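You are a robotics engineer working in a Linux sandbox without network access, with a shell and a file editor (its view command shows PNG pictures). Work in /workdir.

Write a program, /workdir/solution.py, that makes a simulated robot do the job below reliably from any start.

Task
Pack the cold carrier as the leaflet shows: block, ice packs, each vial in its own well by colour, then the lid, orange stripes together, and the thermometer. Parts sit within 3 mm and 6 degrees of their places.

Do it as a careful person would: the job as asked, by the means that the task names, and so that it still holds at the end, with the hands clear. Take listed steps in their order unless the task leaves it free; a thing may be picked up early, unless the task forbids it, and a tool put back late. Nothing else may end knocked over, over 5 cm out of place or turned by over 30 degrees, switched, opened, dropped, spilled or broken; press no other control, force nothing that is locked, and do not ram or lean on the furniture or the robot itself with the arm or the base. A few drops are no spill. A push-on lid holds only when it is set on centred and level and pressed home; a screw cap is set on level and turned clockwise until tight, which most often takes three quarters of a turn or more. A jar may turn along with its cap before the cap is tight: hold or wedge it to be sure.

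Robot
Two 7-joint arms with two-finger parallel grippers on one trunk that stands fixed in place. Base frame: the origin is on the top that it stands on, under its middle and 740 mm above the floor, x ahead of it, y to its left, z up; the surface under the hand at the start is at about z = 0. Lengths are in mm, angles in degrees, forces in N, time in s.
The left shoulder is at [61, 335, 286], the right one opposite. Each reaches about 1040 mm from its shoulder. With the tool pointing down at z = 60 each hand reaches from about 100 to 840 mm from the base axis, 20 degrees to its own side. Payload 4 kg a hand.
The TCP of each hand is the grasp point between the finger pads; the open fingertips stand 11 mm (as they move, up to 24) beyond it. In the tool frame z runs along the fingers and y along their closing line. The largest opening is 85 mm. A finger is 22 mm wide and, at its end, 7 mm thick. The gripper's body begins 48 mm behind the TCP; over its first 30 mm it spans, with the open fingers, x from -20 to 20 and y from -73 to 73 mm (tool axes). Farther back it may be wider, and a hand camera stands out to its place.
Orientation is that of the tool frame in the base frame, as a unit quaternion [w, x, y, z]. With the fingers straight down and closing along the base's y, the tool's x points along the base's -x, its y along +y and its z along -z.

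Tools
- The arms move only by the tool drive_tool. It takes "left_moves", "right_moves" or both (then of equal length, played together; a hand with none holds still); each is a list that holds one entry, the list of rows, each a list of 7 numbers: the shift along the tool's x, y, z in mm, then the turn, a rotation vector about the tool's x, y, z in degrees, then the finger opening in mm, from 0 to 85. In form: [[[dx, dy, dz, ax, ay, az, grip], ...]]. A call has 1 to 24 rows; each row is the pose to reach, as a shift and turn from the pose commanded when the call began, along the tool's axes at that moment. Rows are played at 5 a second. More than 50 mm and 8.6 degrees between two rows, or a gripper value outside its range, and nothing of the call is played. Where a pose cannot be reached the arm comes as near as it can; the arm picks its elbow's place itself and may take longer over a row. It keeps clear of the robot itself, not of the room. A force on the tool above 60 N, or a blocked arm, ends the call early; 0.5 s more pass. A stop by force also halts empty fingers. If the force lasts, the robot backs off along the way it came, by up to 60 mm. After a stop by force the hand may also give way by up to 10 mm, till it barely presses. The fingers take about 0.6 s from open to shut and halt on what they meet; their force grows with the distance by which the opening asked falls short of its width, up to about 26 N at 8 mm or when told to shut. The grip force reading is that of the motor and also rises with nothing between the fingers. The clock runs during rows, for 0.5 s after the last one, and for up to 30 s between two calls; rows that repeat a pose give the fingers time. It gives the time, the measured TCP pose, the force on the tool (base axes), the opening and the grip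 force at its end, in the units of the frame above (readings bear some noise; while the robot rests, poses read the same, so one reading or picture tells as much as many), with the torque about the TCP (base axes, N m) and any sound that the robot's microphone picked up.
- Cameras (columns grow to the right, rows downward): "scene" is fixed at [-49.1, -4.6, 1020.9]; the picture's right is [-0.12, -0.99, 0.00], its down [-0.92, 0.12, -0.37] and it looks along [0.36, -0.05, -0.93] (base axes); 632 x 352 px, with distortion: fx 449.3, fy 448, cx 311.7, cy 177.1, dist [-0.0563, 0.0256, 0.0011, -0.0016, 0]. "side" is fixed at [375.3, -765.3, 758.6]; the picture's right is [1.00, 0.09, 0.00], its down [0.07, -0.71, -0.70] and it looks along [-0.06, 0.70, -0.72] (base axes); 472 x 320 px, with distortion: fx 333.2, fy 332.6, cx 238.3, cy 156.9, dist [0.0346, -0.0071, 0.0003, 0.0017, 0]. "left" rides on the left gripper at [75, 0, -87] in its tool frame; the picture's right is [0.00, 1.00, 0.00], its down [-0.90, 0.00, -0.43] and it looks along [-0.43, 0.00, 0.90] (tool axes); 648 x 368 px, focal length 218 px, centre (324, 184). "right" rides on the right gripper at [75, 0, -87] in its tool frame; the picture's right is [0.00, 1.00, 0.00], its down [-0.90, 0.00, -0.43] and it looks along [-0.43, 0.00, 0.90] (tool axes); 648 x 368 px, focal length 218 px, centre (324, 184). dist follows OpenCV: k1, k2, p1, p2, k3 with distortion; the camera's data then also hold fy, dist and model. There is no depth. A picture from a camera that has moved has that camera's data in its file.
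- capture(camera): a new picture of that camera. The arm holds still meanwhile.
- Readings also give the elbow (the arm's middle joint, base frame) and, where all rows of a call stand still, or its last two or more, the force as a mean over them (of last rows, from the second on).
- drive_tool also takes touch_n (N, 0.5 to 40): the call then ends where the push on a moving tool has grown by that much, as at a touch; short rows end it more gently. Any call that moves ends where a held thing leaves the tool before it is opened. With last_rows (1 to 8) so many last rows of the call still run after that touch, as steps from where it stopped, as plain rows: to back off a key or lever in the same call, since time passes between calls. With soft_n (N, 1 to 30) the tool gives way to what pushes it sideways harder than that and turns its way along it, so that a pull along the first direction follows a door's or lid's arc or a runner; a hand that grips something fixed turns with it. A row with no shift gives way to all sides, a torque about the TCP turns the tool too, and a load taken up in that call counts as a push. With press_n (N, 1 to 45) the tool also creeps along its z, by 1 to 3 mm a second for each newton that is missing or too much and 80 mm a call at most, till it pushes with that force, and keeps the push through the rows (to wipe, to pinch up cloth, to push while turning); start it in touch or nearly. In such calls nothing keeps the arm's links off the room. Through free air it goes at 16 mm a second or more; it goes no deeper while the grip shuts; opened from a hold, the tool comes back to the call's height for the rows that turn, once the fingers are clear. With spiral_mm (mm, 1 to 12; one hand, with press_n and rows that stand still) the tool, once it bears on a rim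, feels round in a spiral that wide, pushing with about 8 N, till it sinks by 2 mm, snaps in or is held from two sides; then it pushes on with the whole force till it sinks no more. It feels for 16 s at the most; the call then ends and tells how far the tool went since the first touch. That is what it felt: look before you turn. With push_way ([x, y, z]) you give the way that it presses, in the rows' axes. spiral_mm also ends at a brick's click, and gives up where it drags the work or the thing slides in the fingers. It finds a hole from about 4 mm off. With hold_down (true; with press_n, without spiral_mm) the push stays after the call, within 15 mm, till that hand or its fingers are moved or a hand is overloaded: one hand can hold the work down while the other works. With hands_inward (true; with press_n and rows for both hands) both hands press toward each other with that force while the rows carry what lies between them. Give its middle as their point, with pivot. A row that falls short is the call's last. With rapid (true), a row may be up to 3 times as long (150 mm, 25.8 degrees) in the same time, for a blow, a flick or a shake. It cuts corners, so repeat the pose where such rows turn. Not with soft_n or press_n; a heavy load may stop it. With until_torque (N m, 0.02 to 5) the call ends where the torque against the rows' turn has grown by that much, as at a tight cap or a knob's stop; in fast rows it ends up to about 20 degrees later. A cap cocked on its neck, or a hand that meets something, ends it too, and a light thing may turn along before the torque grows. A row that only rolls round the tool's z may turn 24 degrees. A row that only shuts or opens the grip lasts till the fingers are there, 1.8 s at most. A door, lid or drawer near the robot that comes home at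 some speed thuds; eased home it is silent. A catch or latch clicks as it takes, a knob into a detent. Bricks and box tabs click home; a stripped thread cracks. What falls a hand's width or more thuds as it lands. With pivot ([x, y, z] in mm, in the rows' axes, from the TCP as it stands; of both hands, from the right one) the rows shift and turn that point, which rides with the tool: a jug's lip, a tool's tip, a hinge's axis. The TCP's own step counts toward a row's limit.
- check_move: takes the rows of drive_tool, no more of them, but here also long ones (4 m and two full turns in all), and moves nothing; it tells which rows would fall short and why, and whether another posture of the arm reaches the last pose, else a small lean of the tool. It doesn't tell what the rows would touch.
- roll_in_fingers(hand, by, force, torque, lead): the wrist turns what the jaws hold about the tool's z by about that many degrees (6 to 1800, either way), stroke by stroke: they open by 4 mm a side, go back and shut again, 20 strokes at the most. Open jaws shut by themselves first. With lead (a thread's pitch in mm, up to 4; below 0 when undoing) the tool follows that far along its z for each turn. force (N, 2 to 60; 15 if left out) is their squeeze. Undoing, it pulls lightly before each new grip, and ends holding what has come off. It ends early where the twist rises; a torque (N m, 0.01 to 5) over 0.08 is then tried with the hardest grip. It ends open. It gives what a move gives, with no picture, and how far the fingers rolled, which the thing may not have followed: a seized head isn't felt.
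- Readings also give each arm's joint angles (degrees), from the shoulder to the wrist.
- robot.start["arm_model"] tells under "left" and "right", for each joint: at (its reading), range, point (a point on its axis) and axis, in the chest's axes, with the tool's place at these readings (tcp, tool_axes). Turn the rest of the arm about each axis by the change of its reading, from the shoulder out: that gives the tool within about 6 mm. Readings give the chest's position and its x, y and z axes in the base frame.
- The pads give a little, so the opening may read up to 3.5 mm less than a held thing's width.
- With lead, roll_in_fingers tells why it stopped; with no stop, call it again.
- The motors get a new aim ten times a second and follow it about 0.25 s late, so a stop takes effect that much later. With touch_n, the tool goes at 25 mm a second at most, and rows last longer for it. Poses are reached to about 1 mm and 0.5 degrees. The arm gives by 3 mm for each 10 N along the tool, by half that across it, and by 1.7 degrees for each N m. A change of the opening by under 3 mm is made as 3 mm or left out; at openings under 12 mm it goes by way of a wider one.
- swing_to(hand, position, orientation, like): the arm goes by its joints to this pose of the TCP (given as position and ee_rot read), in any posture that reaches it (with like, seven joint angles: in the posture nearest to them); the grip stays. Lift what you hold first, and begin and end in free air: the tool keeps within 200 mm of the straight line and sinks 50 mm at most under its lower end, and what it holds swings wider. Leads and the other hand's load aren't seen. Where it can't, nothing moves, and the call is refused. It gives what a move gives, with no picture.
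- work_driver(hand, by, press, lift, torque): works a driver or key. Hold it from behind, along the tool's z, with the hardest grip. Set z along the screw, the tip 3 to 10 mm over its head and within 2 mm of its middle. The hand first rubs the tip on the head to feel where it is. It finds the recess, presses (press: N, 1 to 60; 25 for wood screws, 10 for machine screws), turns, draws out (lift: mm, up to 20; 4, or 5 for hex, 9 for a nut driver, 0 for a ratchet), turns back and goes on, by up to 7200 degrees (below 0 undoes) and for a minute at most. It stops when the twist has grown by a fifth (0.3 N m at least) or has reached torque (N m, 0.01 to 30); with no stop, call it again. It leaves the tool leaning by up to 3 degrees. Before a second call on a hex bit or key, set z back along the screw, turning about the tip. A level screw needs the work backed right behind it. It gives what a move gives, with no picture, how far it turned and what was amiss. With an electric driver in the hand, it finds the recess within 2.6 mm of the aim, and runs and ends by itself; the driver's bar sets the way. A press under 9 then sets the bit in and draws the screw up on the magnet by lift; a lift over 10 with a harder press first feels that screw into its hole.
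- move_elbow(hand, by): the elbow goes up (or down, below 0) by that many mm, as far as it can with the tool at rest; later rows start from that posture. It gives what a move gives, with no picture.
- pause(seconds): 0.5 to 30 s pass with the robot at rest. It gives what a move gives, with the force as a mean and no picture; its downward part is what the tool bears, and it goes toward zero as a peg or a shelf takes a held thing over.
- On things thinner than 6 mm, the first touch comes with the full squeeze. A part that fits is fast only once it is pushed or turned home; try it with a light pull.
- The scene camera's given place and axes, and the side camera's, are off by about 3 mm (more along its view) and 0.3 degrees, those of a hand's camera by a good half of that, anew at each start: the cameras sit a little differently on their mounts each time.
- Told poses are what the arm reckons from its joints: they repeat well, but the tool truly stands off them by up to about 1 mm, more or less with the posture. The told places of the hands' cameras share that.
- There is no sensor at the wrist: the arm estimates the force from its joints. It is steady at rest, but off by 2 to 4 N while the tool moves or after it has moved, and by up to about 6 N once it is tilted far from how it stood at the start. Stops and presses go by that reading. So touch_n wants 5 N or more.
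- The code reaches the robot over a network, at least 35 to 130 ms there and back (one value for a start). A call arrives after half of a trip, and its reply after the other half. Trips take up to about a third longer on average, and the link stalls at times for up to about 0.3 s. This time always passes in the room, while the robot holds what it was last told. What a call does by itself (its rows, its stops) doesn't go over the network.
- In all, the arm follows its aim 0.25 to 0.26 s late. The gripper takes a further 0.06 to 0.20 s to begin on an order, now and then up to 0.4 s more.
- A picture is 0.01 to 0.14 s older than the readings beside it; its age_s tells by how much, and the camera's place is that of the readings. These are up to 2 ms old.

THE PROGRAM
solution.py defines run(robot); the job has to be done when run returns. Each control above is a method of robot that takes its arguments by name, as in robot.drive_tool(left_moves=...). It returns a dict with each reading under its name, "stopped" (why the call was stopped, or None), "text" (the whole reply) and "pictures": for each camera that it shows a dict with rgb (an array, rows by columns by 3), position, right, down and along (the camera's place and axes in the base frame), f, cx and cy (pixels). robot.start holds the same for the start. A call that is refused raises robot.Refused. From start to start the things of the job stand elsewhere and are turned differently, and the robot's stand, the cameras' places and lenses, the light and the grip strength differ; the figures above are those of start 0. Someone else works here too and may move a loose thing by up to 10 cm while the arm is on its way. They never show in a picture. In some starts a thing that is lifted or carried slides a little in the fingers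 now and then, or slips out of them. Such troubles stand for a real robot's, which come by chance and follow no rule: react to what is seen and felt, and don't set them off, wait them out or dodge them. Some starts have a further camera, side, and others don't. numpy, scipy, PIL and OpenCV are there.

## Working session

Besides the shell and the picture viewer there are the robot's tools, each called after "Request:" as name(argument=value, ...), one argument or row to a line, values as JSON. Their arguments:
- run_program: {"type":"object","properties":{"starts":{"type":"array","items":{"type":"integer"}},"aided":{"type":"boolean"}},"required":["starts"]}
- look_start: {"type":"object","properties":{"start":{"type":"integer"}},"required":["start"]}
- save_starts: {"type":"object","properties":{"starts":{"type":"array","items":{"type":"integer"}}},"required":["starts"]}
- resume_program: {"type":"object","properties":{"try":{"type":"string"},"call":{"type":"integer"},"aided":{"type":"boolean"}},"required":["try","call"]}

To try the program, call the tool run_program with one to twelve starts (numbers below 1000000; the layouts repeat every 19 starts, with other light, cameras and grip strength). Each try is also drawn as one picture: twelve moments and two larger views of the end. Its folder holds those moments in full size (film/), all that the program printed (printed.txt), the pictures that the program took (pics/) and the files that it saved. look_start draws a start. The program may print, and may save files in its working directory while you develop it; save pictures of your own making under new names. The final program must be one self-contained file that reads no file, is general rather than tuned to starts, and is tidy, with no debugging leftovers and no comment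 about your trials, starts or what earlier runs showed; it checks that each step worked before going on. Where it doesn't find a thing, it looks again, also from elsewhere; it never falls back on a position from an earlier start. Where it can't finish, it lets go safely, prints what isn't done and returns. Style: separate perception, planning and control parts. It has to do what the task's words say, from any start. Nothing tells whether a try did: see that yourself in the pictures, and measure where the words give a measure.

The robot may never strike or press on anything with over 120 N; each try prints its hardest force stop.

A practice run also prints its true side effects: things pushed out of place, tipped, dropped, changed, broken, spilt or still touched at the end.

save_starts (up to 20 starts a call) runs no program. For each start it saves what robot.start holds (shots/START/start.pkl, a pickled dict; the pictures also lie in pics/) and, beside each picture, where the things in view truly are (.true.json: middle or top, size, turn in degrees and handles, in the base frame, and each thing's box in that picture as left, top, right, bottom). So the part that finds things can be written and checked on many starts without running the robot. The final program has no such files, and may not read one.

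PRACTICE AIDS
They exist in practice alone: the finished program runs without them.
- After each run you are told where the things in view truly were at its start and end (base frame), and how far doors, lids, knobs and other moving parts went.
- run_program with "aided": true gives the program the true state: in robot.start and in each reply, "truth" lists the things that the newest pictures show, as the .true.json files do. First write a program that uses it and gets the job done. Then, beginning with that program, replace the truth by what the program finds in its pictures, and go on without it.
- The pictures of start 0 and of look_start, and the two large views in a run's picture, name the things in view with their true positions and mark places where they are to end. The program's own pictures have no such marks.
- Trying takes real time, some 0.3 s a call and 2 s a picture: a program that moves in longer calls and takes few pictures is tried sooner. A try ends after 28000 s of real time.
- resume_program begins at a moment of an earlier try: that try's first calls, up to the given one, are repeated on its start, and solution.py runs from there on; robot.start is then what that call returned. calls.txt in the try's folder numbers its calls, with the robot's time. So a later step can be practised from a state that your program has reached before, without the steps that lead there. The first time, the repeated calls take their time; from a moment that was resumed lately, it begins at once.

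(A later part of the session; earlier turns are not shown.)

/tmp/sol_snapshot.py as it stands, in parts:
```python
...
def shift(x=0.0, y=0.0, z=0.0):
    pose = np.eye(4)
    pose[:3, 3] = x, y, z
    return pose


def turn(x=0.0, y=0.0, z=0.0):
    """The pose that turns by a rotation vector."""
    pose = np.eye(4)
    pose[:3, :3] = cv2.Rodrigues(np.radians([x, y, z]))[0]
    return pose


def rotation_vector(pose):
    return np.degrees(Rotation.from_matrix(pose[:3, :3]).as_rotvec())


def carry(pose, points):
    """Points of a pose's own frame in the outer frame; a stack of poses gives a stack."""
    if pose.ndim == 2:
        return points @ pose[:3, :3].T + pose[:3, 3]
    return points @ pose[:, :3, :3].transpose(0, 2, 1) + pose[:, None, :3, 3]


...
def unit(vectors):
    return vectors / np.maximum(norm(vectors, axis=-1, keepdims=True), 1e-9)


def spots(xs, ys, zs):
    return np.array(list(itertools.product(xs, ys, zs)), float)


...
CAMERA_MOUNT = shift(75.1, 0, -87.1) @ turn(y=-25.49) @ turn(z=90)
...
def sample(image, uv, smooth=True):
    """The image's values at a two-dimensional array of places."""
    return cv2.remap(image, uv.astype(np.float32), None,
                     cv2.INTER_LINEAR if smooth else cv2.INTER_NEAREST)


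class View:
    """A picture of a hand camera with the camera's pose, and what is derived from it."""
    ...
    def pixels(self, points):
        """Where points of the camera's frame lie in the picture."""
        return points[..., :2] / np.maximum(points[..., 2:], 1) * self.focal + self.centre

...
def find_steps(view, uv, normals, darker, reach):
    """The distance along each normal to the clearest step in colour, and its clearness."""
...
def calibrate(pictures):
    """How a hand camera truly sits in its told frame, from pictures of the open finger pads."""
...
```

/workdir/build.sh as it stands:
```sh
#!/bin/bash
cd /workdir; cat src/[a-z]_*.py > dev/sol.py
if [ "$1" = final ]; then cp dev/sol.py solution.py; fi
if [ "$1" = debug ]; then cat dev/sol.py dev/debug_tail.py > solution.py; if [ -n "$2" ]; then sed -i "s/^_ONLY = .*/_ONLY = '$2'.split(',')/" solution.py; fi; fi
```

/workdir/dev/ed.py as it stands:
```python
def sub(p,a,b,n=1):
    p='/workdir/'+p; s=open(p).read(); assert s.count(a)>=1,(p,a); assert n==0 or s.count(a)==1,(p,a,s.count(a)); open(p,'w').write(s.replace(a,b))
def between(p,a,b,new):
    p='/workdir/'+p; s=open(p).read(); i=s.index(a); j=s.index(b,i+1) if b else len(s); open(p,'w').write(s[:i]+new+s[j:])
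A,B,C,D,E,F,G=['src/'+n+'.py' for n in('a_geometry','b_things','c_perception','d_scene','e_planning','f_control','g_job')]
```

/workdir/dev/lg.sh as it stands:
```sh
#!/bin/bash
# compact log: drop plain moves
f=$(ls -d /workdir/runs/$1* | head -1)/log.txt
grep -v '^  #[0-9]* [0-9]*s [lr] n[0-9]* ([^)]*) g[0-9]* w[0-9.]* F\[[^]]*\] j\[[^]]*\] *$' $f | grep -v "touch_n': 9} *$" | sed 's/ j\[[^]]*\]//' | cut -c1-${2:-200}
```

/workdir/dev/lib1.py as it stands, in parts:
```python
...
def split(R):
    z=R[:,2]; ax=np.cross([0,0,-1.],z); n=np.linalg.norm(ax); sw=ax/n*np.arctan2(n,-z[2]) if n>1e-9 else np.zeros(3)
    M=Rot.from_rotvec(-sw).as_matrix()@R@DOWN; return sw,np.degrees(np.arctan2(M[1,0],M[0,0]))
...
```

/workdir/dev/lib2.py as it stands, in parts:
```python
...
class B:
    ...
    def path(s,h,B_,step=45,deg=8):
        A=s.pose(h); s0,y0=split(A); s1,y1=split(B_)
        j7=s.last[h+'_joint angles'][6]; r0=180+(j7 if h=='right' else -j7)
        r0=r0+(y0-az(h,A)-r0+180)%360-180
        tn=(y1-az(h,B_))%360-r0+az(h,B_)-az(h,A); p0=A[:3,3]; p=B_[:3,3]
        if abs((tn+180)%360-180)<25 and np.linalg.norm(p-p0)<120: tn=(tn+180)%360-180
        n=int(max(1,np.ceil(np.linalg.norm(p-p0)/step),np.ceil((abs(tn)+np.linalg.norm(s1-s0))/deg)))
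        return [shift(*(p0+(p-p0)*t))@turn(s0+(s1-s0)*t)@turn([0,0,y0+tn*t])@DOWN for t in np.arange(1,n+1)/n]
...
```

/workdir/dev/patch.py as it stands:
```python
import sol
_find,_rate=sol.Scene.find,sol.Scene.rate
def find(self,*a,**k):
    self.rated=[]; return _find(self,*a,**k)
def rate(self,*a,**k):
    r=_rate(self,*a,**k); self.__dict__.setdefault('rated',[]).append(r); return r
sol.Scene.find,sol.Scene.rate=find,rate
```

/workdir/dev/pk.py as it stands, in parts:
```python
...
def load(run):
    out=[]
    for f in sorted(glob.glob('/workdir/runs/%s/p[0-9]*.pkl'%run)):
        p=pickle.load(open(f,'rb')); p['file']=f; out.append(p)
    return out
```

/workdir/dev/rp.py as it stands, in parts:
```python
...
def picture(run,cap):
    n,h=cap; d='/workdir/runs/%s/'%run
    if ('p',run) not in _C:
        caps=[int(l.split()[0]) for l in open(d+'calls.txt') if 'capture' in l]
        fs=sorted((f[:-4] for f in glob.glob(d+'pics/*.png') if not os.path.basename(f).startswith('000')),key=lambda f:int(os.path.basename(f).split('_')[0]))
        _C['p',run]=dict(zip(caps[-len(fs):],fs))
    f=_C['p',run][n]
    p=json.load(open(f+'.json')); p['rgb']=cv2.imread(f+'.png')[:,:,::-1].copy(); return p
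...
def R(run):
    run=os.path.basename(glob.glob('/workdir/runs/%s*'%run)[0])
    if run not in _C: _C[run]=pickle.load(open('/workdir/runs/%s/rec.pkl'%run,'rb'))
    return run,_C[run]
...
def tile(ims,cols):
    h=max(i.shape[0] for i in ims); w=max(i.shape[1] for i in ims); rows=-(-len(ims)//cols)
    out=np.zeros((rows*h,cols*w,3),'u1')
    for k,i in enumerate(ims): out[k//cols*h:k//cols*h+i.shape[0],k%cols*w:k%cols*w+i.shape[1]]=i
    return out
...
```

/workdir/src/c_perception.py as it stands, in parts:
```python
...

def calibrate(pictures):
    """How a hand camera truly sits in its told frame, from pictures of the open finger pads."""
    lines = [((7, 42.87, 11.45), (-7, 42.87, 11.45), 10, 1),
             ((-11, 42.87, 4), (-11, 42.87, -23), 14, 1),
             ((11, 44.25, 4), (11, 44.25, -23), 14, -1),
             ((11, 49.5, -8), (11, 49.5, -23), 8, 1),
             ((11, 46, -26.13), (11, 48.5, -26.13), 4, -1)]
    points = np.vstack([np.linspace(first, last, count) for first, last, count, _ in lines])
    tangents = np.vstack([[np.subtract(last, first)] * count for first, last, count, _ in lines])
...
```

```bash
cd /workdir/dev; grep "green vial" ../runs/031_start139/log.txt | cut -c1-170; echo; ./lg.sh 031_start140 170 | grep -v "^  #" | awk '/carry_out red/{on=1} on' | head -70
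```

```text
find[9] green vial ok 0.63/0.38 hint 0.00 [361.7,-383.4,28.7 t0.0 y5.3] err(-0.3,-0.4,-0.3) true t0 y-90.0  1.2s
== carry_out green vial
== inspect right green vial 
find[33] green vial ok 0.66/0.00 hint 0.66 [362.9,-383.5,30.0 t1.8 y5.3] err(0.9,-0.5,1.0) true t0 y-90.0  0.3s
== pick right green vial c19 pick(364.6,-383.6,61.4 l8 y170) place(380.7,-59.6,95.2 l10 y-146) o35/27
== insert right green vial
== verify right green vial
find[37] green vial ok 0.59/0.00 hint 0.59 [379.2,-61.2,66.2 t0.0 y49.8] err(0.2,-0.2,1.2) true t0 y-46.0  0.1s

== carry_out red vial
== inspect right red vial 
find[46] red vial ok 0.70/0.39 hint 0.69 [313.3,-399.0,29.6 t0.0 y1.0] err(0.3,0.0,0.6) true t0 y0.0  0.4s
== pick right red vial c20 pick(315.8,-399.6,61.0 l10 y166) place(421.9,-43.5,97.9 l10 y-140) o35/27
== insert right red vial
!! MISHAP the red vial has slipped
== recover 
== carry_out red vial
== seek red vial
find[47] red vial ok 0.57/0.40 hint 0.00 [414.4,-252.1,22.5 t90.0 y-149.1] err(1.4,0.9,-0.5) true t89 y-56.0  2.0s
== inspect right red vial 
find[48] red vial ok 0.61/0.16 hint 0.61 [414.2,-252.5,22.0 t90.0 y-149.4] err(1.2,0.5,-1.0) true t89 y-56.0  0.5s
== pick right red vial c222 pick(413.6,-252.9,41.3 l0 y-149) place(500.0,-499.2,25.4 l0 y90) o35/27
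== set_down right c222 pick(413.6,-252.9,41.3 l0 y-149) place(500.0,-499.2,25.4 l0 y90) o35/27
== let_go right 
== carry_out red vial
== inspect right red vial 
find[49] red vial ok 0.63/0.14 hint 0.63 [499.3,-499.6,6.1 t90.0 y-90.4] err(0.3,-0.6,0.1) true t89 y-177.0  0.4s
== pick right red vial c152 pick(499.0,-531.1,23.9 l55 y-90) place(430.1,-30.7,98.0 l35 y-125) o35/27
== insert right red vial
load[50] kept 0.31 slid 0.48 foot moved [0.4 0.2 0.9] turn [-0.  -0.2  0. ] [420.4,-45.1,117.0 t0.3 y144.6] err(0.4,-0.1,1.0) true t1 y-47.0 0.1s
find[51] base ok 0.48/0.24 hint 0.48 [432.2,-49.5,26.8 t0.1 y69.8] err(-0.8,0.5,0.8) true t0 y70.0  0.7s
block [431.7,-49.9,46.4 t0.1 y69.8] err(-1.3,1.1,1.4) true t0 y69.0 vs seat 0.76 0.07
   place (401.9,-39.1,99.6 l35 y-20)
== let_go right 
== verify right red vial
find[52] base ok 0.52/0.29 hint 0.52 [431.5,-49.9,27.6 t0.2 y69.8] err(-1.5,0.1,1.6) true t0 y70.0  0.5s
find[53] red vial ok 0.57/0.00 hint 0.57 [417.3,-44.8,67.4 t0.0 y160.0] err(-1.7,0.2,2.4) true t0 y-32.0  0.1s
== carry_out white vial
== inspect right white vial 
find[54] white vial ok 0.55/0.31 hint 0.55 [387.8,-399.2,29.7 t0.0 y-3.1] err(-0.2,-0.2,0.7) true t0 y0.0  1.0s
== pick right white vial c11 pick(387.8,-399.1,61.3 l0 y177) place(429.2,-13.4,99.0 l0 y-140) o35/27
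== insert right white vial
load[55] kept 0.27 slid 0.31 foot moved [-0.1 -0.1 -0.5] turn [ 0.  -0.1  0. ] [429.7,-13.6,118.4 t0.3 y54.7] err(-0.3,0.4,1.4) true t0 y70.0 0.1s
find[56] base ok 0.53/0.46 hint 0.53 [433.4,-49.2,26.8 t0.2 y69.8] err(0.4,0.8,0.8) true t0 y70.0  0.6s
block [432.3,-50.0,46.2 t0.2 y70.0] err(0.3,1.0,1.2) true t0 y70.0 vs seat 1.33 0.14
   place (430.9,-13.0,97.7 l0 y-125)
== let_go right 
== verify right white vial
find[57] base ok 0.55/0.31 hint 0.55 [433.1,-49.2,26.8 t0.2 y69.9] err(0.1,0.8,0.8) true t0 y70.0  0.4s
find[58] white vial ok 0.53/0.00 hint 0.53 [430.7,-12.8,66.3 t0.0 y54.8] err(-0.3,0.2,1.3) true t0 y70.0  0.1s
== carry_out yellow vial
== seek yellow vial
find[59] yellow vial ok 0.30/0.09 hint 0.00 [239.6,-370.5,27.3 t0.0 y-4.1] err(0.6,-0.5,2.3) true t0 y-164.0 DOUBT  7.5s
== inspect right yellow vial 
find[60] yellow vial ok 0.58/0.00 hint 0.58 [239.0,-370.3,25.7 t0.0 y-4.1] err(0.0,-0.3,0.7) true t0 y-164.0  0.2s
== inspect right yellow vial 
find[61] yellow vial ok 0.64/0.45 hint 0.64 [239.0,-370.5,25.8 t0.0 y-4.1] err(0.0,-0.5,0.8) true t0 y-164.0  0.3s
== pick right yellow vial c48 pick(245.0,-371.0,59.3 l20 y176) place(439.0,-88.7,100.1 l20 y160) o35/22
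== insert right yellow vial
load[62] kept 0.44 slid 0.48 foot moved [-0.4 -0.1 -0.2] turn [ 0.  -0.3 -0. ] [433.5,-86.5,117.9 t0.3 y25.0] err(0.5,0.5,0.9) true t0 y-135.0 0.1s
find[63] base ok 0.58/0.21 hint 0.56 [433.2,-49.5,26.6 t0.2 y69.9] err(0.2,0.5,0.6) true t0 y70.0  0.6s
block [432.2,-50.4,45.7 t0.2 y69.7] err(0.2,0.6,0.7) true t0 y70.0 vs seat 1.35 0.18
   place (439.2,-84.5,99.1 l20 y-155)
== let_go right 
== verify right yellow vial
find[64] base ok 0.61/0.39 hint 0.61 [432.8,-49.5,25.7 t0.2 y70.0] err(-0.2,0.5,-0.3) true t0 y70.0  0.5s
find[65] yellow vial ok 0.56/0.00 hint 0.56 [433.3,-86.6,65.3 t0.0 y24.6] err(-0.7,0.4,0.3) true t0 y-135.0  0.1s
== carry_out black vial
== inspect right black vial 
find[66] black vial ok 0.64/0.27 hint 0.64 [313.0,-333.9,29.7 t0.0 y-3.0] err(1.0,0.1,0.7) true t0 y0.0  0.4s
== inspect right black vial 
find[67] black vial ok 0.71/0.39 hint 0.71 [313.0,-333.9,29.7 t0.0 y-3.0] err(1.0,0.1,0.7) true t0 y0.0  0.5s
== pick right black vial c26 pick(315.7,-334.0,61.0 l10 y177) place(447.6,-54.7,96.5 l10 y-170) o35/27
== insert right black vial
load[68] kept 0.57 slid 0.59 foot moved [-0.6 -0.   0.2] turn [ 0.  -0.7 -0. ] [444.6,-55.7,116.4 t0.6 y9.9] err(-0.4,0.3,0.4) true t0 y26.0 0.1s
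find[69] base ok 0.61/0.28 hint 0.61 [433.0,-49.8,26.1 t0.2 y70.0] err(0.0,0.2,0.1) true t0 y70.0  0.7s
block [432.3,-50.3,45.9 t0.2 y69.9] err(0.3,0.7,0.9) true t0 y70.0 vs seat 1.13 0.15
   place (447.9,-54.6,97.5 l9 y-170)
== let_go right 
```

```bash
grep -c " ok " /tmp/mock1.txt; grep -A5 "\*\*" /tmp/mock1.txt | cut -c1-160; tail -1 /tmp/mock1.txt
```

```text
26
60 3 seed 1 **FAIL the block won't go in calls 111 rows 720 pics 22 swings 0 19s
       DROP block at [ 432. -236.   41.] t90
       block r c761 (448,-260,111 l0 y180)>(448,-260,111 l0 y180)
       block r c761 (448,-260,111 l0 y180)>(448,-260,111 l0 y180)
61 4 seed 1 ok calls 251 rows 1752 pics 103 swings 0 29s
62 5 seed 1 ok calls 249 rows 1677 pics 103 swings 0 36s
--
64 7 seed 1 **FAIL the block won't go in calls 112 rows 823 pics 34 swings 0 31s
       DROP block at [ 407. -253.   42.] t90
       block l c445 (242,-23,93 l45 y-102)>(284,-40,38 l45 y0)
       block l c476 (244,-23,93 l45 y-114)>(284,-40,38 l45 y0)
       Trying again: the fingers didn't close on the block.
       Trying again: the fingers didn't close on the block.
--
68 11 seed 1 **FAIL the second ice pack won't go in calls 150 rows 1121 pics 48 swings 0 52s
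       DROP second ice pack at [314. 116.  24.] t90
       second ice pack r c306 (288,124,39 l35 y176)>(400,-395,75 l54 y90)
       second ice pack r c320 (289,126,39 l35 y-15)>(440,-515,60 l54 y-90)
       Trying again: the fingers didn't close on the second ice pack.
       Trying again: the fingers didn't close on the second ice pack.
--
73 16 seed 1 **FAIL the blue vial won't go in calls 296 rows 2121 pics 100 swings 0 236s
       DROP blue vial at [ 387. -159.    6.] t90
       blue vial r c363 (389,-155,24 l7 y-92)>(409,-220,38 l7 y-180)
       blue vial r c373 (389,-160,25 l22 y87)>(375,-479,24 l7 y180)
       Trying again: the fingers didn't close on the blue vial.
       Trying again: the fingers didn't close on the blue vial.
69 12 seed 2 ok calls 245 rows 1679 pics 102 swings 0 8s
```

```bash
cd /workdir/dev; ./lg.sh 031_start140 150 | awk '/carry_out black/{on=1} on' | grep -v "^  #\|^find.* base\|^block\|^   place\|let_go" | sed -n '8,60p'; echo; ./lg.sh 031_start140 150 | grep -v "^  #" | head -46 | grep "^find\|seek\|carry" | cut -c1-130
```

```text
load[68] kept 0.57 slid 0.59 foot moved [-0.6 -0.   0.2] turn [ 0.  -0.7 -0. ] [444.6,-55.7,116.4 t0.6 y9.9] err(-0.4,0.3,0.4) true t0 y26.0 0.1s
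== verify right black vial
find[71] black vial ok 0.59/0.00 hint 0.59 [445.5,-54.8,65.8 t0.0 y9.9] err(-0.5,0.2,0.8) true t0 y26.0  0.1s
== carry_out blue vial
== inspect right blue vial 
find[72] blue vial ok 0.61/0.00 hint 0.59 [388.2,-334.0,29.7 t0.0 y5.2] err(1.2,-0.0,0.7) true t0 y0.0  0.3s
== inspect right blue vial 
find[73] blue vial ok 0.66/0.00 hint 0.66 [388.2,-334.1,29.7 t0.0 y5.1] err(1.2,-0.1,0.7) true t0 y0.0  0.2s
== pick right blue vial c23 pick(388.1,-334.1,61.3 l0 y170) place(457.0,-22.9,97.3 l0 y160) o35/22
== insert right blue vial
load[74] kept 0.50 slid 0.52 foot moved [ 0.  -0.   0.5] turn [0. 0. 0.] [457.0,-23.1,116.0 t0.3 y40.0] err(0.0,0.9,2.0) true t0 y36.0 0.1s
== verify right blue vial
find[76] packed carrier ok 0.63/0.11 hint 0.63 [432.8,-50.0,26.6 t0.2 y69.9] err(-0.2,-0.0,0.6) true t0 y70.0  0.5s
find[77] blue vial ok 0.53/0.00 hint 0.53 [456.9,-22.8,66.4 t0.0 y40.0] err(-0.1,0.2,1.4) true t0 y36.0  0.1s
== carry_out lid
== inspect left lid 
find[78] lid ok 0.61/0.31 hint 0.31 [444.7,217.9,60.0 t1.8 y-90.1] err(-4.3,1.9,-3.0) true t0 y-89.0  0.6s
== inspect left lid 
find[79] lid ok 0.52/0.08 hint 0.52 [446.8,217.7,60.1 t1.9 y-90.1] err(-2.2,1.7,-2.9) true t0 y-89.0  0.6s
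== pick left lid c21 pick(448.5,217.6,111.2 l2 y90) place(433.0,-49.8,139.6 l0 y-110) o38/30
== insert left lid
load[80] kept 0.12 slid 0.44 foot moved [-2.3  0.4  4.8] turn [-0.  -1.6  0. ] [433.1,-51.0,148.9 t1.7 y70.2] err(0.1,-3.0,-2.1) true t0 y70.0 0.1s
find[81] packed carrier ok 0.54/0.11 hint 0.11 [431.6,-56.8,32.4 t0.1 y68.3] err(-1.4,-6.8,6.4) true t0 y70.0  0.7s
== verify left lid
find[82] lid ok 0.56/0.00 hint 0.56 [435.2,-55.8,88.6 t2.7 y67.9] err(2.2,-4.8,-0.4) true t0 y69.0  0.1s
find[83] lid ok 0.57/0.20 hint 0.56 [435.2,-55.9,88.6 t2.7 y67.9] err(2.2,-4.9,-0.4) true t0 y69.0  0.7s
== carry_out lid
== inspect right lid 
find[84] lid ok 0.75/0.21 hint 0.75 [432.5,-50.4,89.0 t0.1 y69.3] err(-0.5,0.6,-0.0) true t0 y69.0  0.8s
== pick right lid c4 pick(432.5,-50.5,140.0 l0 y-111) place(431.6,-56.7,145.3 l0 y-112) o38/30
== insert right lid
load[85] kept 0.70 slid 0.71 foot moved [ 0.  -0.   0.1] turn [ 0. -0.  0.] [431.9,-55.6,160.2 t0.1 y68.2] err(-0.1,0.4,0.2) true t0 y68.0 0.1s
find[86] packed carrier ok 0.54/0.10 hint 0.08 [432.2,-49.5,27.0 t0.1 y-110.2] err(-0.8,0.5,1.0) true t0 y70.0  0.7s
find[87] packed carrier ok 0.51/0.00 hint 0.51 [432.2,-49.4,27.0 t0.1 y69.9] err(-0.8,0.6,1.0) true t0 y70.0  0.1s
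== verify right lid
find[88] lid ok 0.72/0.00 hint 0.72 [432.5,-49.0,89.1 t0.1 y70.0] err(-0.5,-0.0,0.1) true t0 y70.0  0.1s
== carry_out thermometer
== inspect right thermometer 
find[89] thermometer ok 0.72/0.35 hint 0.72 [462.7,-233.7,28.2 t0.0 y-0.3] err(-0.3,0.3,0.2) true t0 y0.0 needle -70.3 1.0s
== pick right thermometer c10 pick(462.7,-233.7,63.9 l0 y-165) place(419.6,15.1,138.8 l0 y-95) o54/46
== insert right thermometer
load[90] kept 0.44 slid 0.60 foot moved [ 1.6 -0.1 -1.3] turn [ 0.   2.1 -0. ] [420.5,16.1,163.7 t2.3 y70.4] err(0.5,1.1,1.7) true t1 y71.0 0.1s
find[91] lid ok 0.74/0.06 hint 0.74 [432.5,-49.1,89.0 t0.1 y69.9] err(-0.5,-0.1,-0.0) true t0 y70.0  1.0s
== verify right thermometer
find[92] lid ok 0.77/0.06 hint 0.77 [432.7,-50.1,88.9 t0.1 y70.0] err(-0.3,-0.1,-0.1) true t0 y70.0  0.7s
find[93] thermometer ok 0.68/0.00 hint 0.68 [420.0,15.0,103.0 t0.0 y69.9] err(0.0,1.0,1.0) true t0 y70.0 needle -0.1 0.1s
== leave 

find[0] base ok 0.45/0.23 hint 0.00 [432.9,-49.8,26.6 t0.1 y69.9] err(-0.1,0.2,0.6) true t0 y70.0  2.0s
find[1] leaflet ok 0.38/0.22 hint 0.00 [665.5,-49.4,110.9 t60.0 y-89.9] DOUBT  0.9s
find[2] lid ok 0.33/0.30 hint 0.00 [450.0,210.6,68.0 t0.0 y-89.2] err(1.0,-5.4,5.0) true t0 y-89.0 DOUBT  6.0s
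find[3] first board ok 0.52/0.36 hint 0.00 [388.0,-308.8,8.2 t0.1 y-179.8]  3.5s
find[4] second board ok 0.36/0.24 hint 0.00 [388.9,214.8,8.5 t0.0 y91.4] DOUBT  2.7s
find[5] basket ok 0.45/0.33 hint 0.00 [427.9,476.0,42.8 t0.4 y-1.6]  1.3s
find[6] block ok 0.44/0.25 hint 0.00 [348.1,-233.9,38.2 t0.0 y-180.0] err(0.1,0.1,1.2) true t0 y0.0 DOUBT  26.6s
find[7] first ice pack ok 0.33/0.27 hint 0.00 [309.6,258.1,44.1 t1.9 y90.1] err(1.6,-4.9,7.1) true t0 y-89.0 DOUBT  10.2s
find[8] second ice pack NOT FOUND 0.27/0.27 hint 0.00 [305.4,158.0,51.6 t90.0 y92.3] err(-4.6,-5.0,14.6) true t0 y-89.0  9.4s
find[9] green vial ok 0.48/-0.01 hint 0.00 [350.2,-465.3,25.8 t0.0 y-0.8] err(1.2,0.7,0.8) true t0 y-158.0  0.8s
find[10] red vial ok 0.42/-0.01 hint 0.00 [313.5,-399.1,29.7 t0.0 y1.0] err(0.5,-0.1,0.7) true t0 y0.0  0.8s
find[11] yellow vial NOT FOUND 0.27/0.10 hint 0.00 [239.5,-370.5,25.8 t180.0 y-5.9] err(0.5,-0.5,0.8) true t0 y-164.0  6.6s
find[12] black vial ok 0.31/0.26 hint 0.00 [313.4,-334.1,29.7 t0.0 y-3.0] err(0.4,-0.1,0.7) true t0 y0.0 DOUBT  9.5s
find[13] blue vial ok 0.40/0.31 hint 0.00 [388.3,-333.8,29.7 t0.0 y5.2] err(0.3,0.2,0.7) true t0 y0.0 DOUBT  10.6s
find[14] thermometer ok 0.46/0.19 hint 0.00 [463.2,-233.6,28.3 t0.0 y0.2] err(0.2,0.4,0.3) true t0 y0.0  2.9s
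find[15] white vial ok 0.41/0.22 hint 0.00 [388.5,-399.0,29.7 t0.0 y-3.1] err(0.5,0.0,0.7) true t0 y0.0  4.2s
== carry_out block
find[16] block ok 0.76/0.42 hint 0.76 [347.7,-233.9,37.8 t0.0 y-179.9] err(-0.3,0.1,0.8) true t0 y0.0  0.5s
find[17] block ok 0.78/0.46 hint 0.78 [347.7,-233.8,37.5 t0.0 y-179.8] err(-0.3,0.2,0.5) true t0 y0.0  0.5s
find[19] base ok 0.65/0.42 hint 0.65 [432.9,-49.9,26.1 t0.2 y69.8] err(-0.1,0.1,0.1) true t0 y70.0  0.6s
find[20] base ok 0.59/0.29 hint 0.59 [433.0,-49.8,26.5 t0.2 y69.7] err(-0.0,0.2,0.5) true t0 y70.0  0.4s
find[21] block ok 0.75/0.00 hint 0.75 [433.1,-50.0,46.5 t0.0 y-110.3] err(0.1,1.0,1.5) true t0 y69.0  0.1s
== carry_out first ice pack
find[22] first ice pack ok 0.51/0.47 hint 0.51 [306.0,258.8,37.2 t0.0 y89.9] err(-2.0,-4.2,0.2) true t0 y-89.0  0.5s
find[23] first ice pack ok 0.53/0.41 hint 0.50 [305.3,260.3,38.4 t2.6 y90.1] err(-2.7,-2.7,1.4) true t0 y-89.0  0.6s
find[25] base ok 0.44/0.28 hint 0.28 [430.1,-53.7,25.4 t0.2 y68.6] err(-2.9,-3.7,-0.6) true t0 y70.0 DOUBT  0.7s
find[26] base ok 0.50/0.38 hint 0.50 [430.2,-53.2,25.1 t0.2 y68.4] err(-2.8,-3.2,-0.9) true t0 y70.0  0.4s
find[27] first ice pack ok 0.44/0.00 hint 0.44 [406.7,-115.6,57.0 t0.0 y68.9] err(-2.3,-1.6,8.0) true t0 y-110.0  0.1s
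find[28] first ice pack ok 0.52/0.45 hint 0.44 [405.3,-115.4,48.0 t0.0 y69.1] err(-3.7,-1.4,-1.0) true t0 y-110.0  0.5s
== carry_out second ice pack
```

```bash
cd /workdir/dev; cat rp.py; ls ../runs/031_start140/pics | head -30
```

```text
import sys; sys.path.insert(0,'/workdir/dev')
import pickle, json, glob, os, time
from sol import *
import sol
from tv import draw, crop
_C={}
import patch
def picture(run,cap):
    n,h=cap; d='/workdir/runs/%s/'%run
    if ('p',run) not in _C:
        caps=[int(l.split()[0]) for l in open(d+'calls.txt') if 'capture' in l]
        fs=sorted((f[:-4] for f in glob.glob(d+'pics/*.png') if not os.path.basename(f).startswith('000')),key=lambda f:int(os.path.basename(f).split('_')[0]))
        _C['p',run]=dict(zip(caps[-len(fs):],fs))
    f=_C['p',run][n]
    p=json.load(open(f+'.json')); p['rgb']=cv2.imread(f+'.png')[:,:,::-1].copy(); return p
def shape_of(name): return Scene().things[name].shape
def mkviews(run,descs):
    out=[]
    for d in descs:
        v=View(picture(run,d['cap']),d['camera'],d['opening']); v.distance=d['distance']; v.cap=d['cap']
        if d['load']: v=v.past(Thing(d['load'][0],shape_of(d['load'][0]),d['load'][1]))
        out.append(v)
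    return out
def mkscene(state):
    S=Scene()
    for n,(p,vb,tk,db,rf) in state.items():
        t=S.things[n]; t.pose,t.turn_known,t.doubtful,t.refuted=p,tk,db,list(rf)
        if vb: t.shape=VIAL_BOARD
    return S
def R(run):
    run=os.path.basename(glob.glob('/workdir/runs/%s*'%run)[0])
    if run not in _C: _C[run]=pickle.load(open('/workdir/runs/%s/rec.pkl'%run,'rb'))
    return run,_C[run]
def get(run,k):
    run,rec=R(run); r=rec[k]; V=mkviews(run,r['views'])
    return r,V,(mkscene(r['state']) if 'state' in r else None)
def tile(ims,cols):
    h=max(i.shape[0] for i in ims); w=max(i.shape[1] for i in ims); rows=-(-len(ims)//cols)
    out=np.zeros((rows*h,cols*w,3),'u1')
    for k,i in enumerate(ims): out[k//cols*h:k//cols*h+i.shape[0],k%cols*w:k%cols*w+i.shape[1]]=i
    return out
if __name__=='__main__':
    # rp.py run k k k : redo finds/loads and draw
    ims=[]
    for k in map(int,sys.argv[2:]):
        r,V,S=get(sys.argv[1],k)
        if r['kind']=='find':
            th=S.things[r['name']]; ok=S.find(th,V,r['area'],r['hints']); sc,p=max(S.rated,key=lambda q:q[0]); T=Thing(th.name,th.shape,p); O=S.known(th)
            print(k,r['name'],ok,round(sc,2),np.round(judge(th.shape,p,V,O),2),np.round(judge(th.shape,p,[v.without(O) for v in V],O),2))
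        else:
            T=Thing(r['name'],shape_of(r['name']),r['pose']); p=measure_load(T,V,r['opening'],-r['tool'][2,:3]); O=[]
            print(k,r['name'],p is not None)
            if p is not None: T.pose=p
        for v in V[-4:]:
            if v.shows(T.middle).any() or r['kind']=='load': ims.append(crop(v,T,O,330))
    cv2.imwrite('/workdir/view/rp.png',tile(ims,4))
000_left.json
000_left.png
000_right.json
000_right.png
000_scene.json
000_scene.png
000_side.json
000_side.png
050_right.json
050_right.png
053_right.json
053_right.png
057_right.json
057_right.png
060_right.json
060_right.png
063_right.json
063_right.png
067_right.json
067_right.png
076_left.json
076_left.png
079_left.json
079_left.png
083_left.json
083_left.png
086_left.json
086_left.png
089_left.json
089_left.png
```

```bash
cd /workdir/dev; cat > t1.py <<'EOF'
from rp import *
run,rec=R('031_start140')
ds=rec[0]['views']
print([d['cap'] for d in ds])
ims=[picture(run,ds[i]['cap'])['rgb'][:,:,::-1] for i in (0,6,7,9)]
cv2.imwrite('/workdir/view/a.png',tile(ims,2))
for d in ds:
    p=picture(run,d['cap']); L=calibrate([p]); print(d['cap'],L[:3,3].round(2),rotation_vector(L).round(2),'glare %.2f'%View(p,np.eye(4),85).glare.mean())
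EOF
python t1.py
```

```text
[(47, 'right'), (50, 'right'), (53, 'right'), (56, 'right'), (59, 'right'), (62, 'right'), (70, 'left'), (73, 'left'), (76, 'left'), (79, 'left'), (82, 'left'), (85, 'left')]
(47, 'right') [ 0.48 -0.56  0.7 ] [-0.02  0.09 -0.12] glare 0.00
(50, 'right') [ 0.48 -0.55  0.71] [-0.02  0.09 -0.12] glare 0.00
(53, 'right') [ 0.4  -0.55  0.73] [-0.02  0.12 -0.13] glare 0.00
(56, 'right') [ 0.39 -0.63  0.74] [-0.07  0.12 -0.14] glare 0.00
(59, 'right') [ 0.36 -0.6   0.73] [-0.05  0.13 -0.14] glare 0.00
(62, 'right') [ 0.47 -0.6   0.71] [-0.05  0.08 -0.13] glare 0.00
(70, 'left') [ 0.34  0.19 -1.22] [-0.08  1.09  2.29] glare 0.00
(73, 'left') [-0.08 -0.63 -0.81] [-0.56  1.19  2.08] glare 0.00
(76, 'left') [ 0.96  0.09 -1.53] [-0.03  0.85  2.24] glare 0.00
(79, 'left') [-0.1  -0.37 -0.73] [-0.38  1.18  2.05] glare 0.00
(82, 'left') [-0.25 -0.19 -0.87] [-0.25  1.25  2.03] glare 0.00
(85, 'left') [ 0.25 -0.07 -1.23] [-0.17  1.09  2.12] glare 0.00
```

View /workdir/view/a.png

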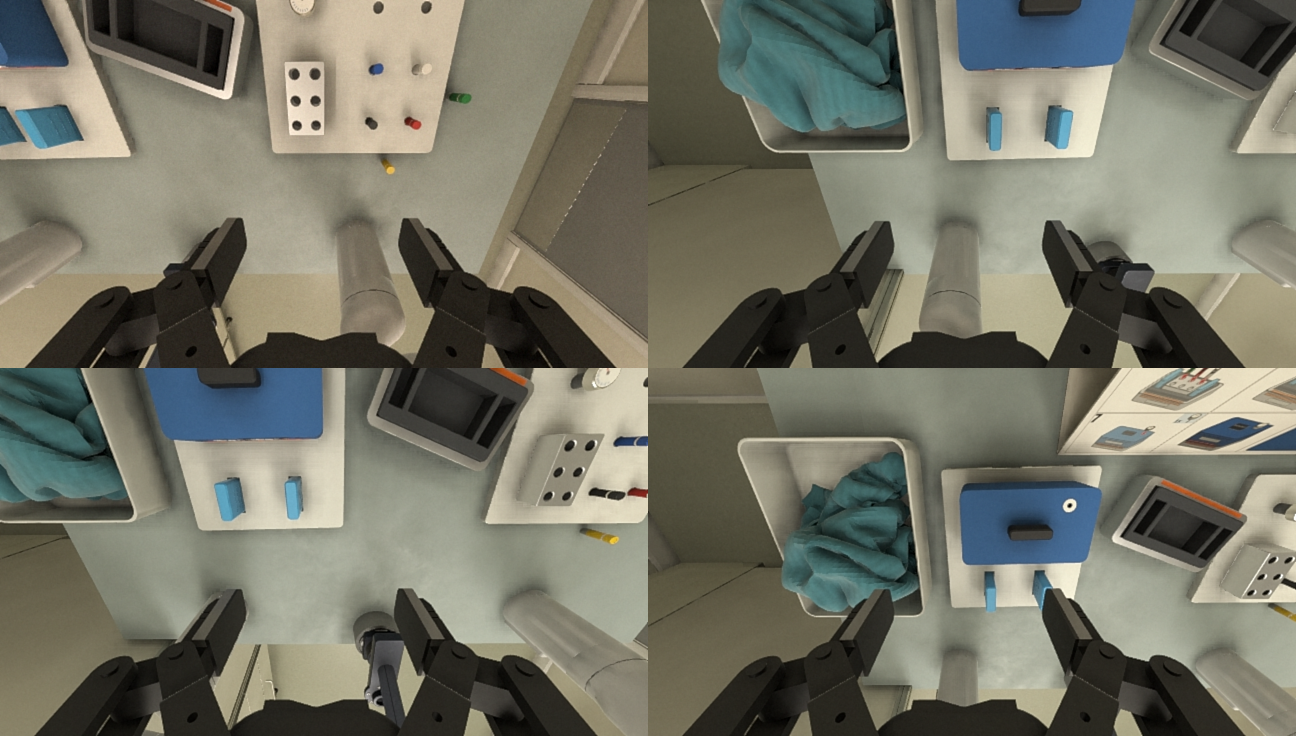

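```bash
cd /workdir/dev; export OMP_NUM_THREADS=1 OPENBLAS_NUM_THREADS=1; cat > cal.py <<'EOF'
from rp import *
out={}
t0=time.time()
for d in sorted(glob.glob('/workdir/runs/0[123]*')+glob.glob('/workdir/shots/*')):
    for h in ('left','right'):
        f=glob.glob(d+'/pics/*_%s.png'%h); f=sorted(f)
        if not f: continue
        f=f[0][:-4]
        if not os.path.exists(f+'.json'): continue
        s=os.path.basename(d).split('start')[-1]
        if (s,h) in out: continue
        p=json.load(open(f+'.json')); p['rgb']=cv2.imread(f+'.png')[:,:,::-1].copy()
        if 'shots' not in d and os.path.basename(f).startswith('000'):
            g=sorted(glob.glob(d+'/pics/*_%s.png'%h))
            if len(g)<2: continue
            p['rgb']=cv2.imread(g[1])[:,:,::-1].copy()
        L=calibrate([p]); out[s,h]=np.append(L[:3,3],rotation_vector(L))
pickle.dump(out,open('/tmp/cal_%s.pkl'%sys.argv[1],'wb'))
E=np.array(list(out.values())); print(len(E),'sd',E.std(0).round(2),'mean',E.mean(0).round(2),'%.0fs'%(time.time()-t0))
for k,e in out.items():
    if norm(e[3:])>0.45: print(k,e.round(2))
EOF
python cal.py old
```

```text
392 sd [0.96 1.   1.96 0.08 0.13 0.18] mean [ 0.11 -0.07 -0.04 -0.01 -0.01  0.02] 29s
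('140', 'left') [ 0.34  0.19 -1.22 -0.08  1.09  2.29]
('5046', 'left') [-0.28  1.17  1.   -0.03 -1.5  -1.84]
```

```bash
cd /workdir/dev; export OMP_NUM_THREADS=1 OPENBLAS_NUM_THREADS=1; cat > e1.py <<'EOF'
from ed import *
between(C,'def calibrate(','','''def pad_edges():
    """Points on the edges of the open finger pads in the tool's frame, and directions along the
    edges that have the darker side on the same hand."""
    lines = [((7, 42.87, 11.45), (-7, 42.87, 11.45), 10),
             ((-11, 42.87, 4), (-11, 42.87, -23), 14),
             ((11, 44.25, -23), (11, 44.25, 4), 14),
             ((11, 49.5, -8), (11, 49.5, -23), 8),
             ((11, 48.5, -26.13), (11, 46, -26.13), 4)]
    points = np.vstack([np.linspace(*line) for line in lines])
    ways = unit(np.vstack([[np.subtract(last, first)] * count for first, last, count in lines]))
    return np.vstack([points, points * [1, -1, 1]]), np.vstack([ways, ways * [-1, 1, -1]])


def calibrate(pictures):
    """How a hand camera truly sits in its told frame, from pictures of the open finger pads."""
    points, ways = (carry(inv(CAMERA_MOUNT), part) for part in (pad_edges()[0], sum(pad_edges())))
    usual = np.array([1.2, 1.2, 1.2, 0.1, 0.1, 0.1, 0.3])  # shift, turn, and bias of the edges

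    def solve(view):
        def project(error):
            return view.pixels(carry(inv(shift(*error[:3]) @ turn(*error[3:6])), points))

        def misses(error):
            off = ((found - project(error)) * normals).sum(axis=1) - error[6]
            return np.append(np.sqrt(clearness) * off / 0.15, error / usual)

        normals = unit(view.pixels(ways) - view.pixels(points))[:, ::-1] * [-1, 1]
        shifts = spots(*[np.arange(-5, 5.1, 0.5)] * 2, np.arange(-8, 8.1))
        trials = view.pixels(points - shifts[:, None])
        steps = sample(view.light, trials + normals) - sample(view.light, trials - normals)
        error = np.append(shifts[steps.clip(-0.3, 0.3).sum(axis=1).argmax()], np.zeros(4))
        for reach in (2.5, 2, 2):
            uv = project(error)
            offset, clearness = find_steps(view, uv, normals, np.ones(len(uv)), reach)
            found = uv + offset[:, None] * normals
            error = least_squares(misses, error, loss="soft_l1").x
        return error

    error = np.median([solve(View(picture, np.eye(4), 85)) for picture in pictures], axis=0)
    return shift(*error[:3]) @ turn(*error[3:6])


''')
EOF
python e1.py; ../build.sh; python cal.py new; python - <<'EOF'
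import pickle,numpy as np
a,b=[pickle.load(open('/tmp/cal_%s.pkl'%k,'rb')) for k in('old','new')]
d={k:b[k]-a[k] for k in a}; D=np.array(list(d.values())); print(np.median(np.abs(D),0).round(3))
for k,v in d.items():
    if np.abs(v[:3]).max()>0.25: print(k,a[k].round(2),b[k].round(2))
EOF
```

```text
392 sd [0.98 1.01 1.96 0.08 0.1  0.11] mean [ 0.11 -0.09 -0.05 -0.01 -0.01  0.02] 38s
[0.003 0.003 0.001 0.002 0.001 0.001]
('140', 'left') [ 0.34  0.19 -1.22 -0.08  1.09  2.29] [ 2.58 -2.45 -2.42  0.03 -0.08  0.21]
('5046', 'left') [-0.28  1.17  1.   -0.03 -1.5  -1.84] [-3.13 -1.29 -0.3   0.13 -0.12  0.  ]
```

```bash
cd /workdir/dev; export OMP_NUM_THREADS=1 OPENBLAS_NUM_THREADS=1; cat > e1.py <<'EOF'
from ed import *
sub(C,'''    """Points on the edges of the open finger pads in the tool's frame, and directions along the
    edges that have the darker side on the same hand."""
''','''    """Points on the edges of the open finger pads, in the camera's frame, and points a little
    farther along. Seen that way, each edge has its darker side on the left."""
''')
sub(C,'''    return np.vstack([points, points * [1, -1, 1]]), np.vstack([ways, ways * [-1, 1, -1]])
''','''    points, ways = np.vstack([points, points * [1, -1, 1]]), np.vstack([ways, ways * [-1, 1, -1]])
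    return carry(inv(CAMERA_MOUNT), points), carry(inv(CAMERA_MOUNT), points + ways)
''')
sub(C,'''    points, ways = (carry(inv(CAMERA_MOUNT), part) for part in (pad_edges()[0], sum(pad_edges())))
''','''    points, farther = pad_edges()
''')
sub(C,'view.pixels(ways) - view.pixels(points)','view.pixels(farther) - view.pixels(points)')
EOF
python e1.py; ../build.sh; python cal.py new; grep -c " ok " /tmp/mock1.txt; grep -A5 "\*\*" /tmp/mock1.txt | grep -v " ok " | cut -c1-160 | tail -n +24; tail -1 /tmp/mock1.txt; python mock.py "[1]" "[60]" -v | cut -c1-150 | head -20
```

```text
392 sd [0.98 1.01 1.96 0.08 0.1  0.11] mean [ 0.11 -0.09 -0.05 -0.01 -0.01  0.02] 40s
30
       Trying again: the fingers didn't close on the blue vial.
       Trying again: the fingers didn't close on the blue vial.
--
74 17 seed 2 **FAIL the white vial won't go in calls 194 rows 1149 pics 69 swings 0 84s
       DROP white vial at [ 125. -273.    6.] t90
       white vial r c701 (121,-251,25 l45 y-88)>(363,-516,25 l45 y45)
       white vial r c741 (121,-251,25 l45 y-88)>(363,-516,25 l45 y45)
       Trying again: the fingers didn't close on the white vial.
       Trying again: the fingers didn't close on the white vial.
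       hand hits -4.7 (121,-251,25 l45 y-88)
    pick block right c19 (436,-230,65 l0 y-102) (324,-64,72 l0 y-173)
    DROP block at [ 432. -236.   41.] t90
    Trying again: the block has slipped.
    pick block right c892 (440,-240,66 l45 y153) (439,-234,72 l45 y90)
    pick block right c761 (448,-260,111 l0 y180) (448,-260,111 l0 y180)
    pick block right c761 (448,-260,111 l0 y180) (448,-260,111 l0 y180)
    pick block right c761 (448,-260,111 l0 y180) (448,-260,111 l0 y180)
    pick block right c761 (448,-260,111 l0 y180) (448,-260,111 l0 y180)
    pick block right c761 (448,-260,111 l0 y180) (448,-260,111 l0 y180)
    pick block right c761 (448,-260,111 l0 y180) (448,-260,111 l0 y180)
    pick block right c761 (448,-260,111 l0 y180) (448,-260,111 l0 y180)
60 3 seed 1 **FAIL the block won't go in calls 111 rows 720 pics 22 swings 0 18s
       DROP block at [ 432. -236.   41.] t90
       block r c761 (448,-260,111 l0 y180)>(448,-260,111 l0 y180)
       block r c761 (448,-260,111 l0 y180)>(448,-260,111 l0 y180)
```

```bash
cd /workdir/runs; for f in */log.txt; do awk -v f=$(echo $f | cut -d/ -f1) '/^== pick/{n=0; t0=""; s=""} /^  #/ && / g0 w/ && !/swing/{n++; t=$2+0; if(t0=="") t0=t; p=$5; if(n==1) p0=p; last=$0} /MISHAP.*slipped/{print f, $4,$5,$6, "call",n, "dt", t-t0, p0, "->", p}' $f; done | tr -d '(' | cut -c1-130
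```

```text
015_start12 lid has slipped call 6 dt 18 529.1,438.3,116.4 -> 426.5,188.7,237.7
015_start12 lid has slipped call 6 dt 18 529.1,438.3,116.4 -> 426.5,188.7,237.7
015_start12 lid has slipped call 1 dt 0 431.5,192.8,149.8 -> 431.5,192.8,149.8
015_start12 lid has slipped call 4 dt 8 431.5,192.8,149.8 -> 330.2,560.2,320.3
015_start2 thermometer has slipped call 5 dt 13 390.6,-268.4,28.9 -> 380.1,-332.8,349.9
015_start3 thermometer has slipped call 5 dt 8 526.0,-507.2,25.3 -> 525.8,-506.7,349.8
016_start3 second ice pack call 2 dt 2 303.8,264.1,81.9 -> 303.2,264.2,176.0
016_start9 lid has slipped call 3 dt 7 367.1,236.2,113.7 -> 73.1,74.2,255.6
016_start9 lid has slipped call 4 dt 11 367.1,236.2,113.7 -> 390.9,492.1,153.6
016_start9 lid has slipped call 4 dt 16 390.7,508.7,132.3 -> 72.9,74.6,256.0
016_start9 lid has slipped call 5 dt 20 390.7,508.7,132.3 -> 390.1,491.8,150.8
016_start9 lid has slipped call 3 dt 8 375.7,480.5,143.7 -> 73.6,72.8,255.3
016_start9 lid has slipped call 4 dt 12 375.7,480.5,143.7 -> 389.4,491.7,141.8
016_start9 lid has slipped call 5 dt 14 375.7,480.5,143.7 -> 384.3,493.9,182.2
016_start9 lid has slipped call 4 dt 12 382.1,500.7,102.9 -> 73.3,72.4,256.7
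016_start9 lid has slipped call 5 dt 16 382.1,500.7,102.9 -> 391.9,494.5,137.0
016_start9 lid has slipped call 4 dt 12 387.2,500.1,102.9 -> 73.4,72.7,255.4
016_start9 lid has slipped call 5 dt 17 387.2,500.1,102.9 -> 384.8,490.5,122.2
016_start9 lid has slipped call 4 dt 11 378.7,501.1,102.8 -> 74.0,73.6,254.0
016_start9 lid has slipped call 5 dt 16 378.7,501.1,102.8 -> 385.4,490.2,123.7
016_start9 lid has slipped call 4 dt 11 381.9,501.0,103.1 -> 73.5,73.0,255.3
016_start9 lid has slipped call 5 dt 16 381.9,501.0,103.1 -> 384.3,491.5,124.7
016_start9 lid has slipped call 4 dt 11 378.1,509.3,103.2 -> 73.0,71.9,255.4
016_start9 lid has slipped call 5 dt 16 378.1,509.3,103.2 -> 386.9,490.5,127.4
016_start9 lid has slipped call 4 dt 12 374.9,500.7,102.9 -> 73.7,72.1,254.7
016_start9 lid has slipped call 5 dt 17 374.9,500.7,102.9 -> 384.3,491.2,123.6
017_start4 white vial has call 2 dt 2 254.4,-378.1,62.4 -> 335.0,-232.4,168.9
018_start92 block has slipped call 2 dt 3 468.5,-280.8,65.1 -> 424.1,-55.8,146.2
018_start92 first ice pack call 2 dt 2 308.0,157.9,80.5 -> 294.3,100.2,172.6
019_start101 yellow vial has call 2 dt 3 323.9,-447.6,56.8 -> 322.4,-227.1,167.6
019_start101 yellow vial has call 2 dt 3 265.2,-260.1,40.8 -> 292.4,-189.1,165.4
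025_start101 second ice pack call 2 dt 2 306.2,256.5,81.5 -> 348.2,120.2,190.2
025_start107 first ice pack call 2 dt 1 307.2,457.7,79.7 -> 307.2,457.5,173.2
025_start111 thermometer has slipped call 2 dt 3 556.4,-436.7,25.7 -> 531.8,-355.9,201.8
027_start115 first ice pack call 2 dt 2 307.3,457.4,79.5 -> 307.5,457.2,173.1
027_start119 block has slipped call 3 dt 5 440.0,-237.4,65.2 -> 375.1,-21.8,146.5
027_start119 block has slipped call 2 dt 4 439.4,-259.4,65.1 -> 436.2,-164.6,145.2
031_start135 first ice pack call 2 dt 5 306.9,470.3,79.2 -> 279.9,196.5,154.5
031_start135 blue vial has call 2 dt 2 361.3,-108.0,61.5 -> 455.6,60.2,168.4
031_start139 block has slipped call 2 dt 2 448.8,-245.9,64.1 -> 448.3,-245.5,145.0
031_start140 red vial has call 2 dt 3 315.9,-399.3,60.3 -> 406.3,-213.2,168.7
```

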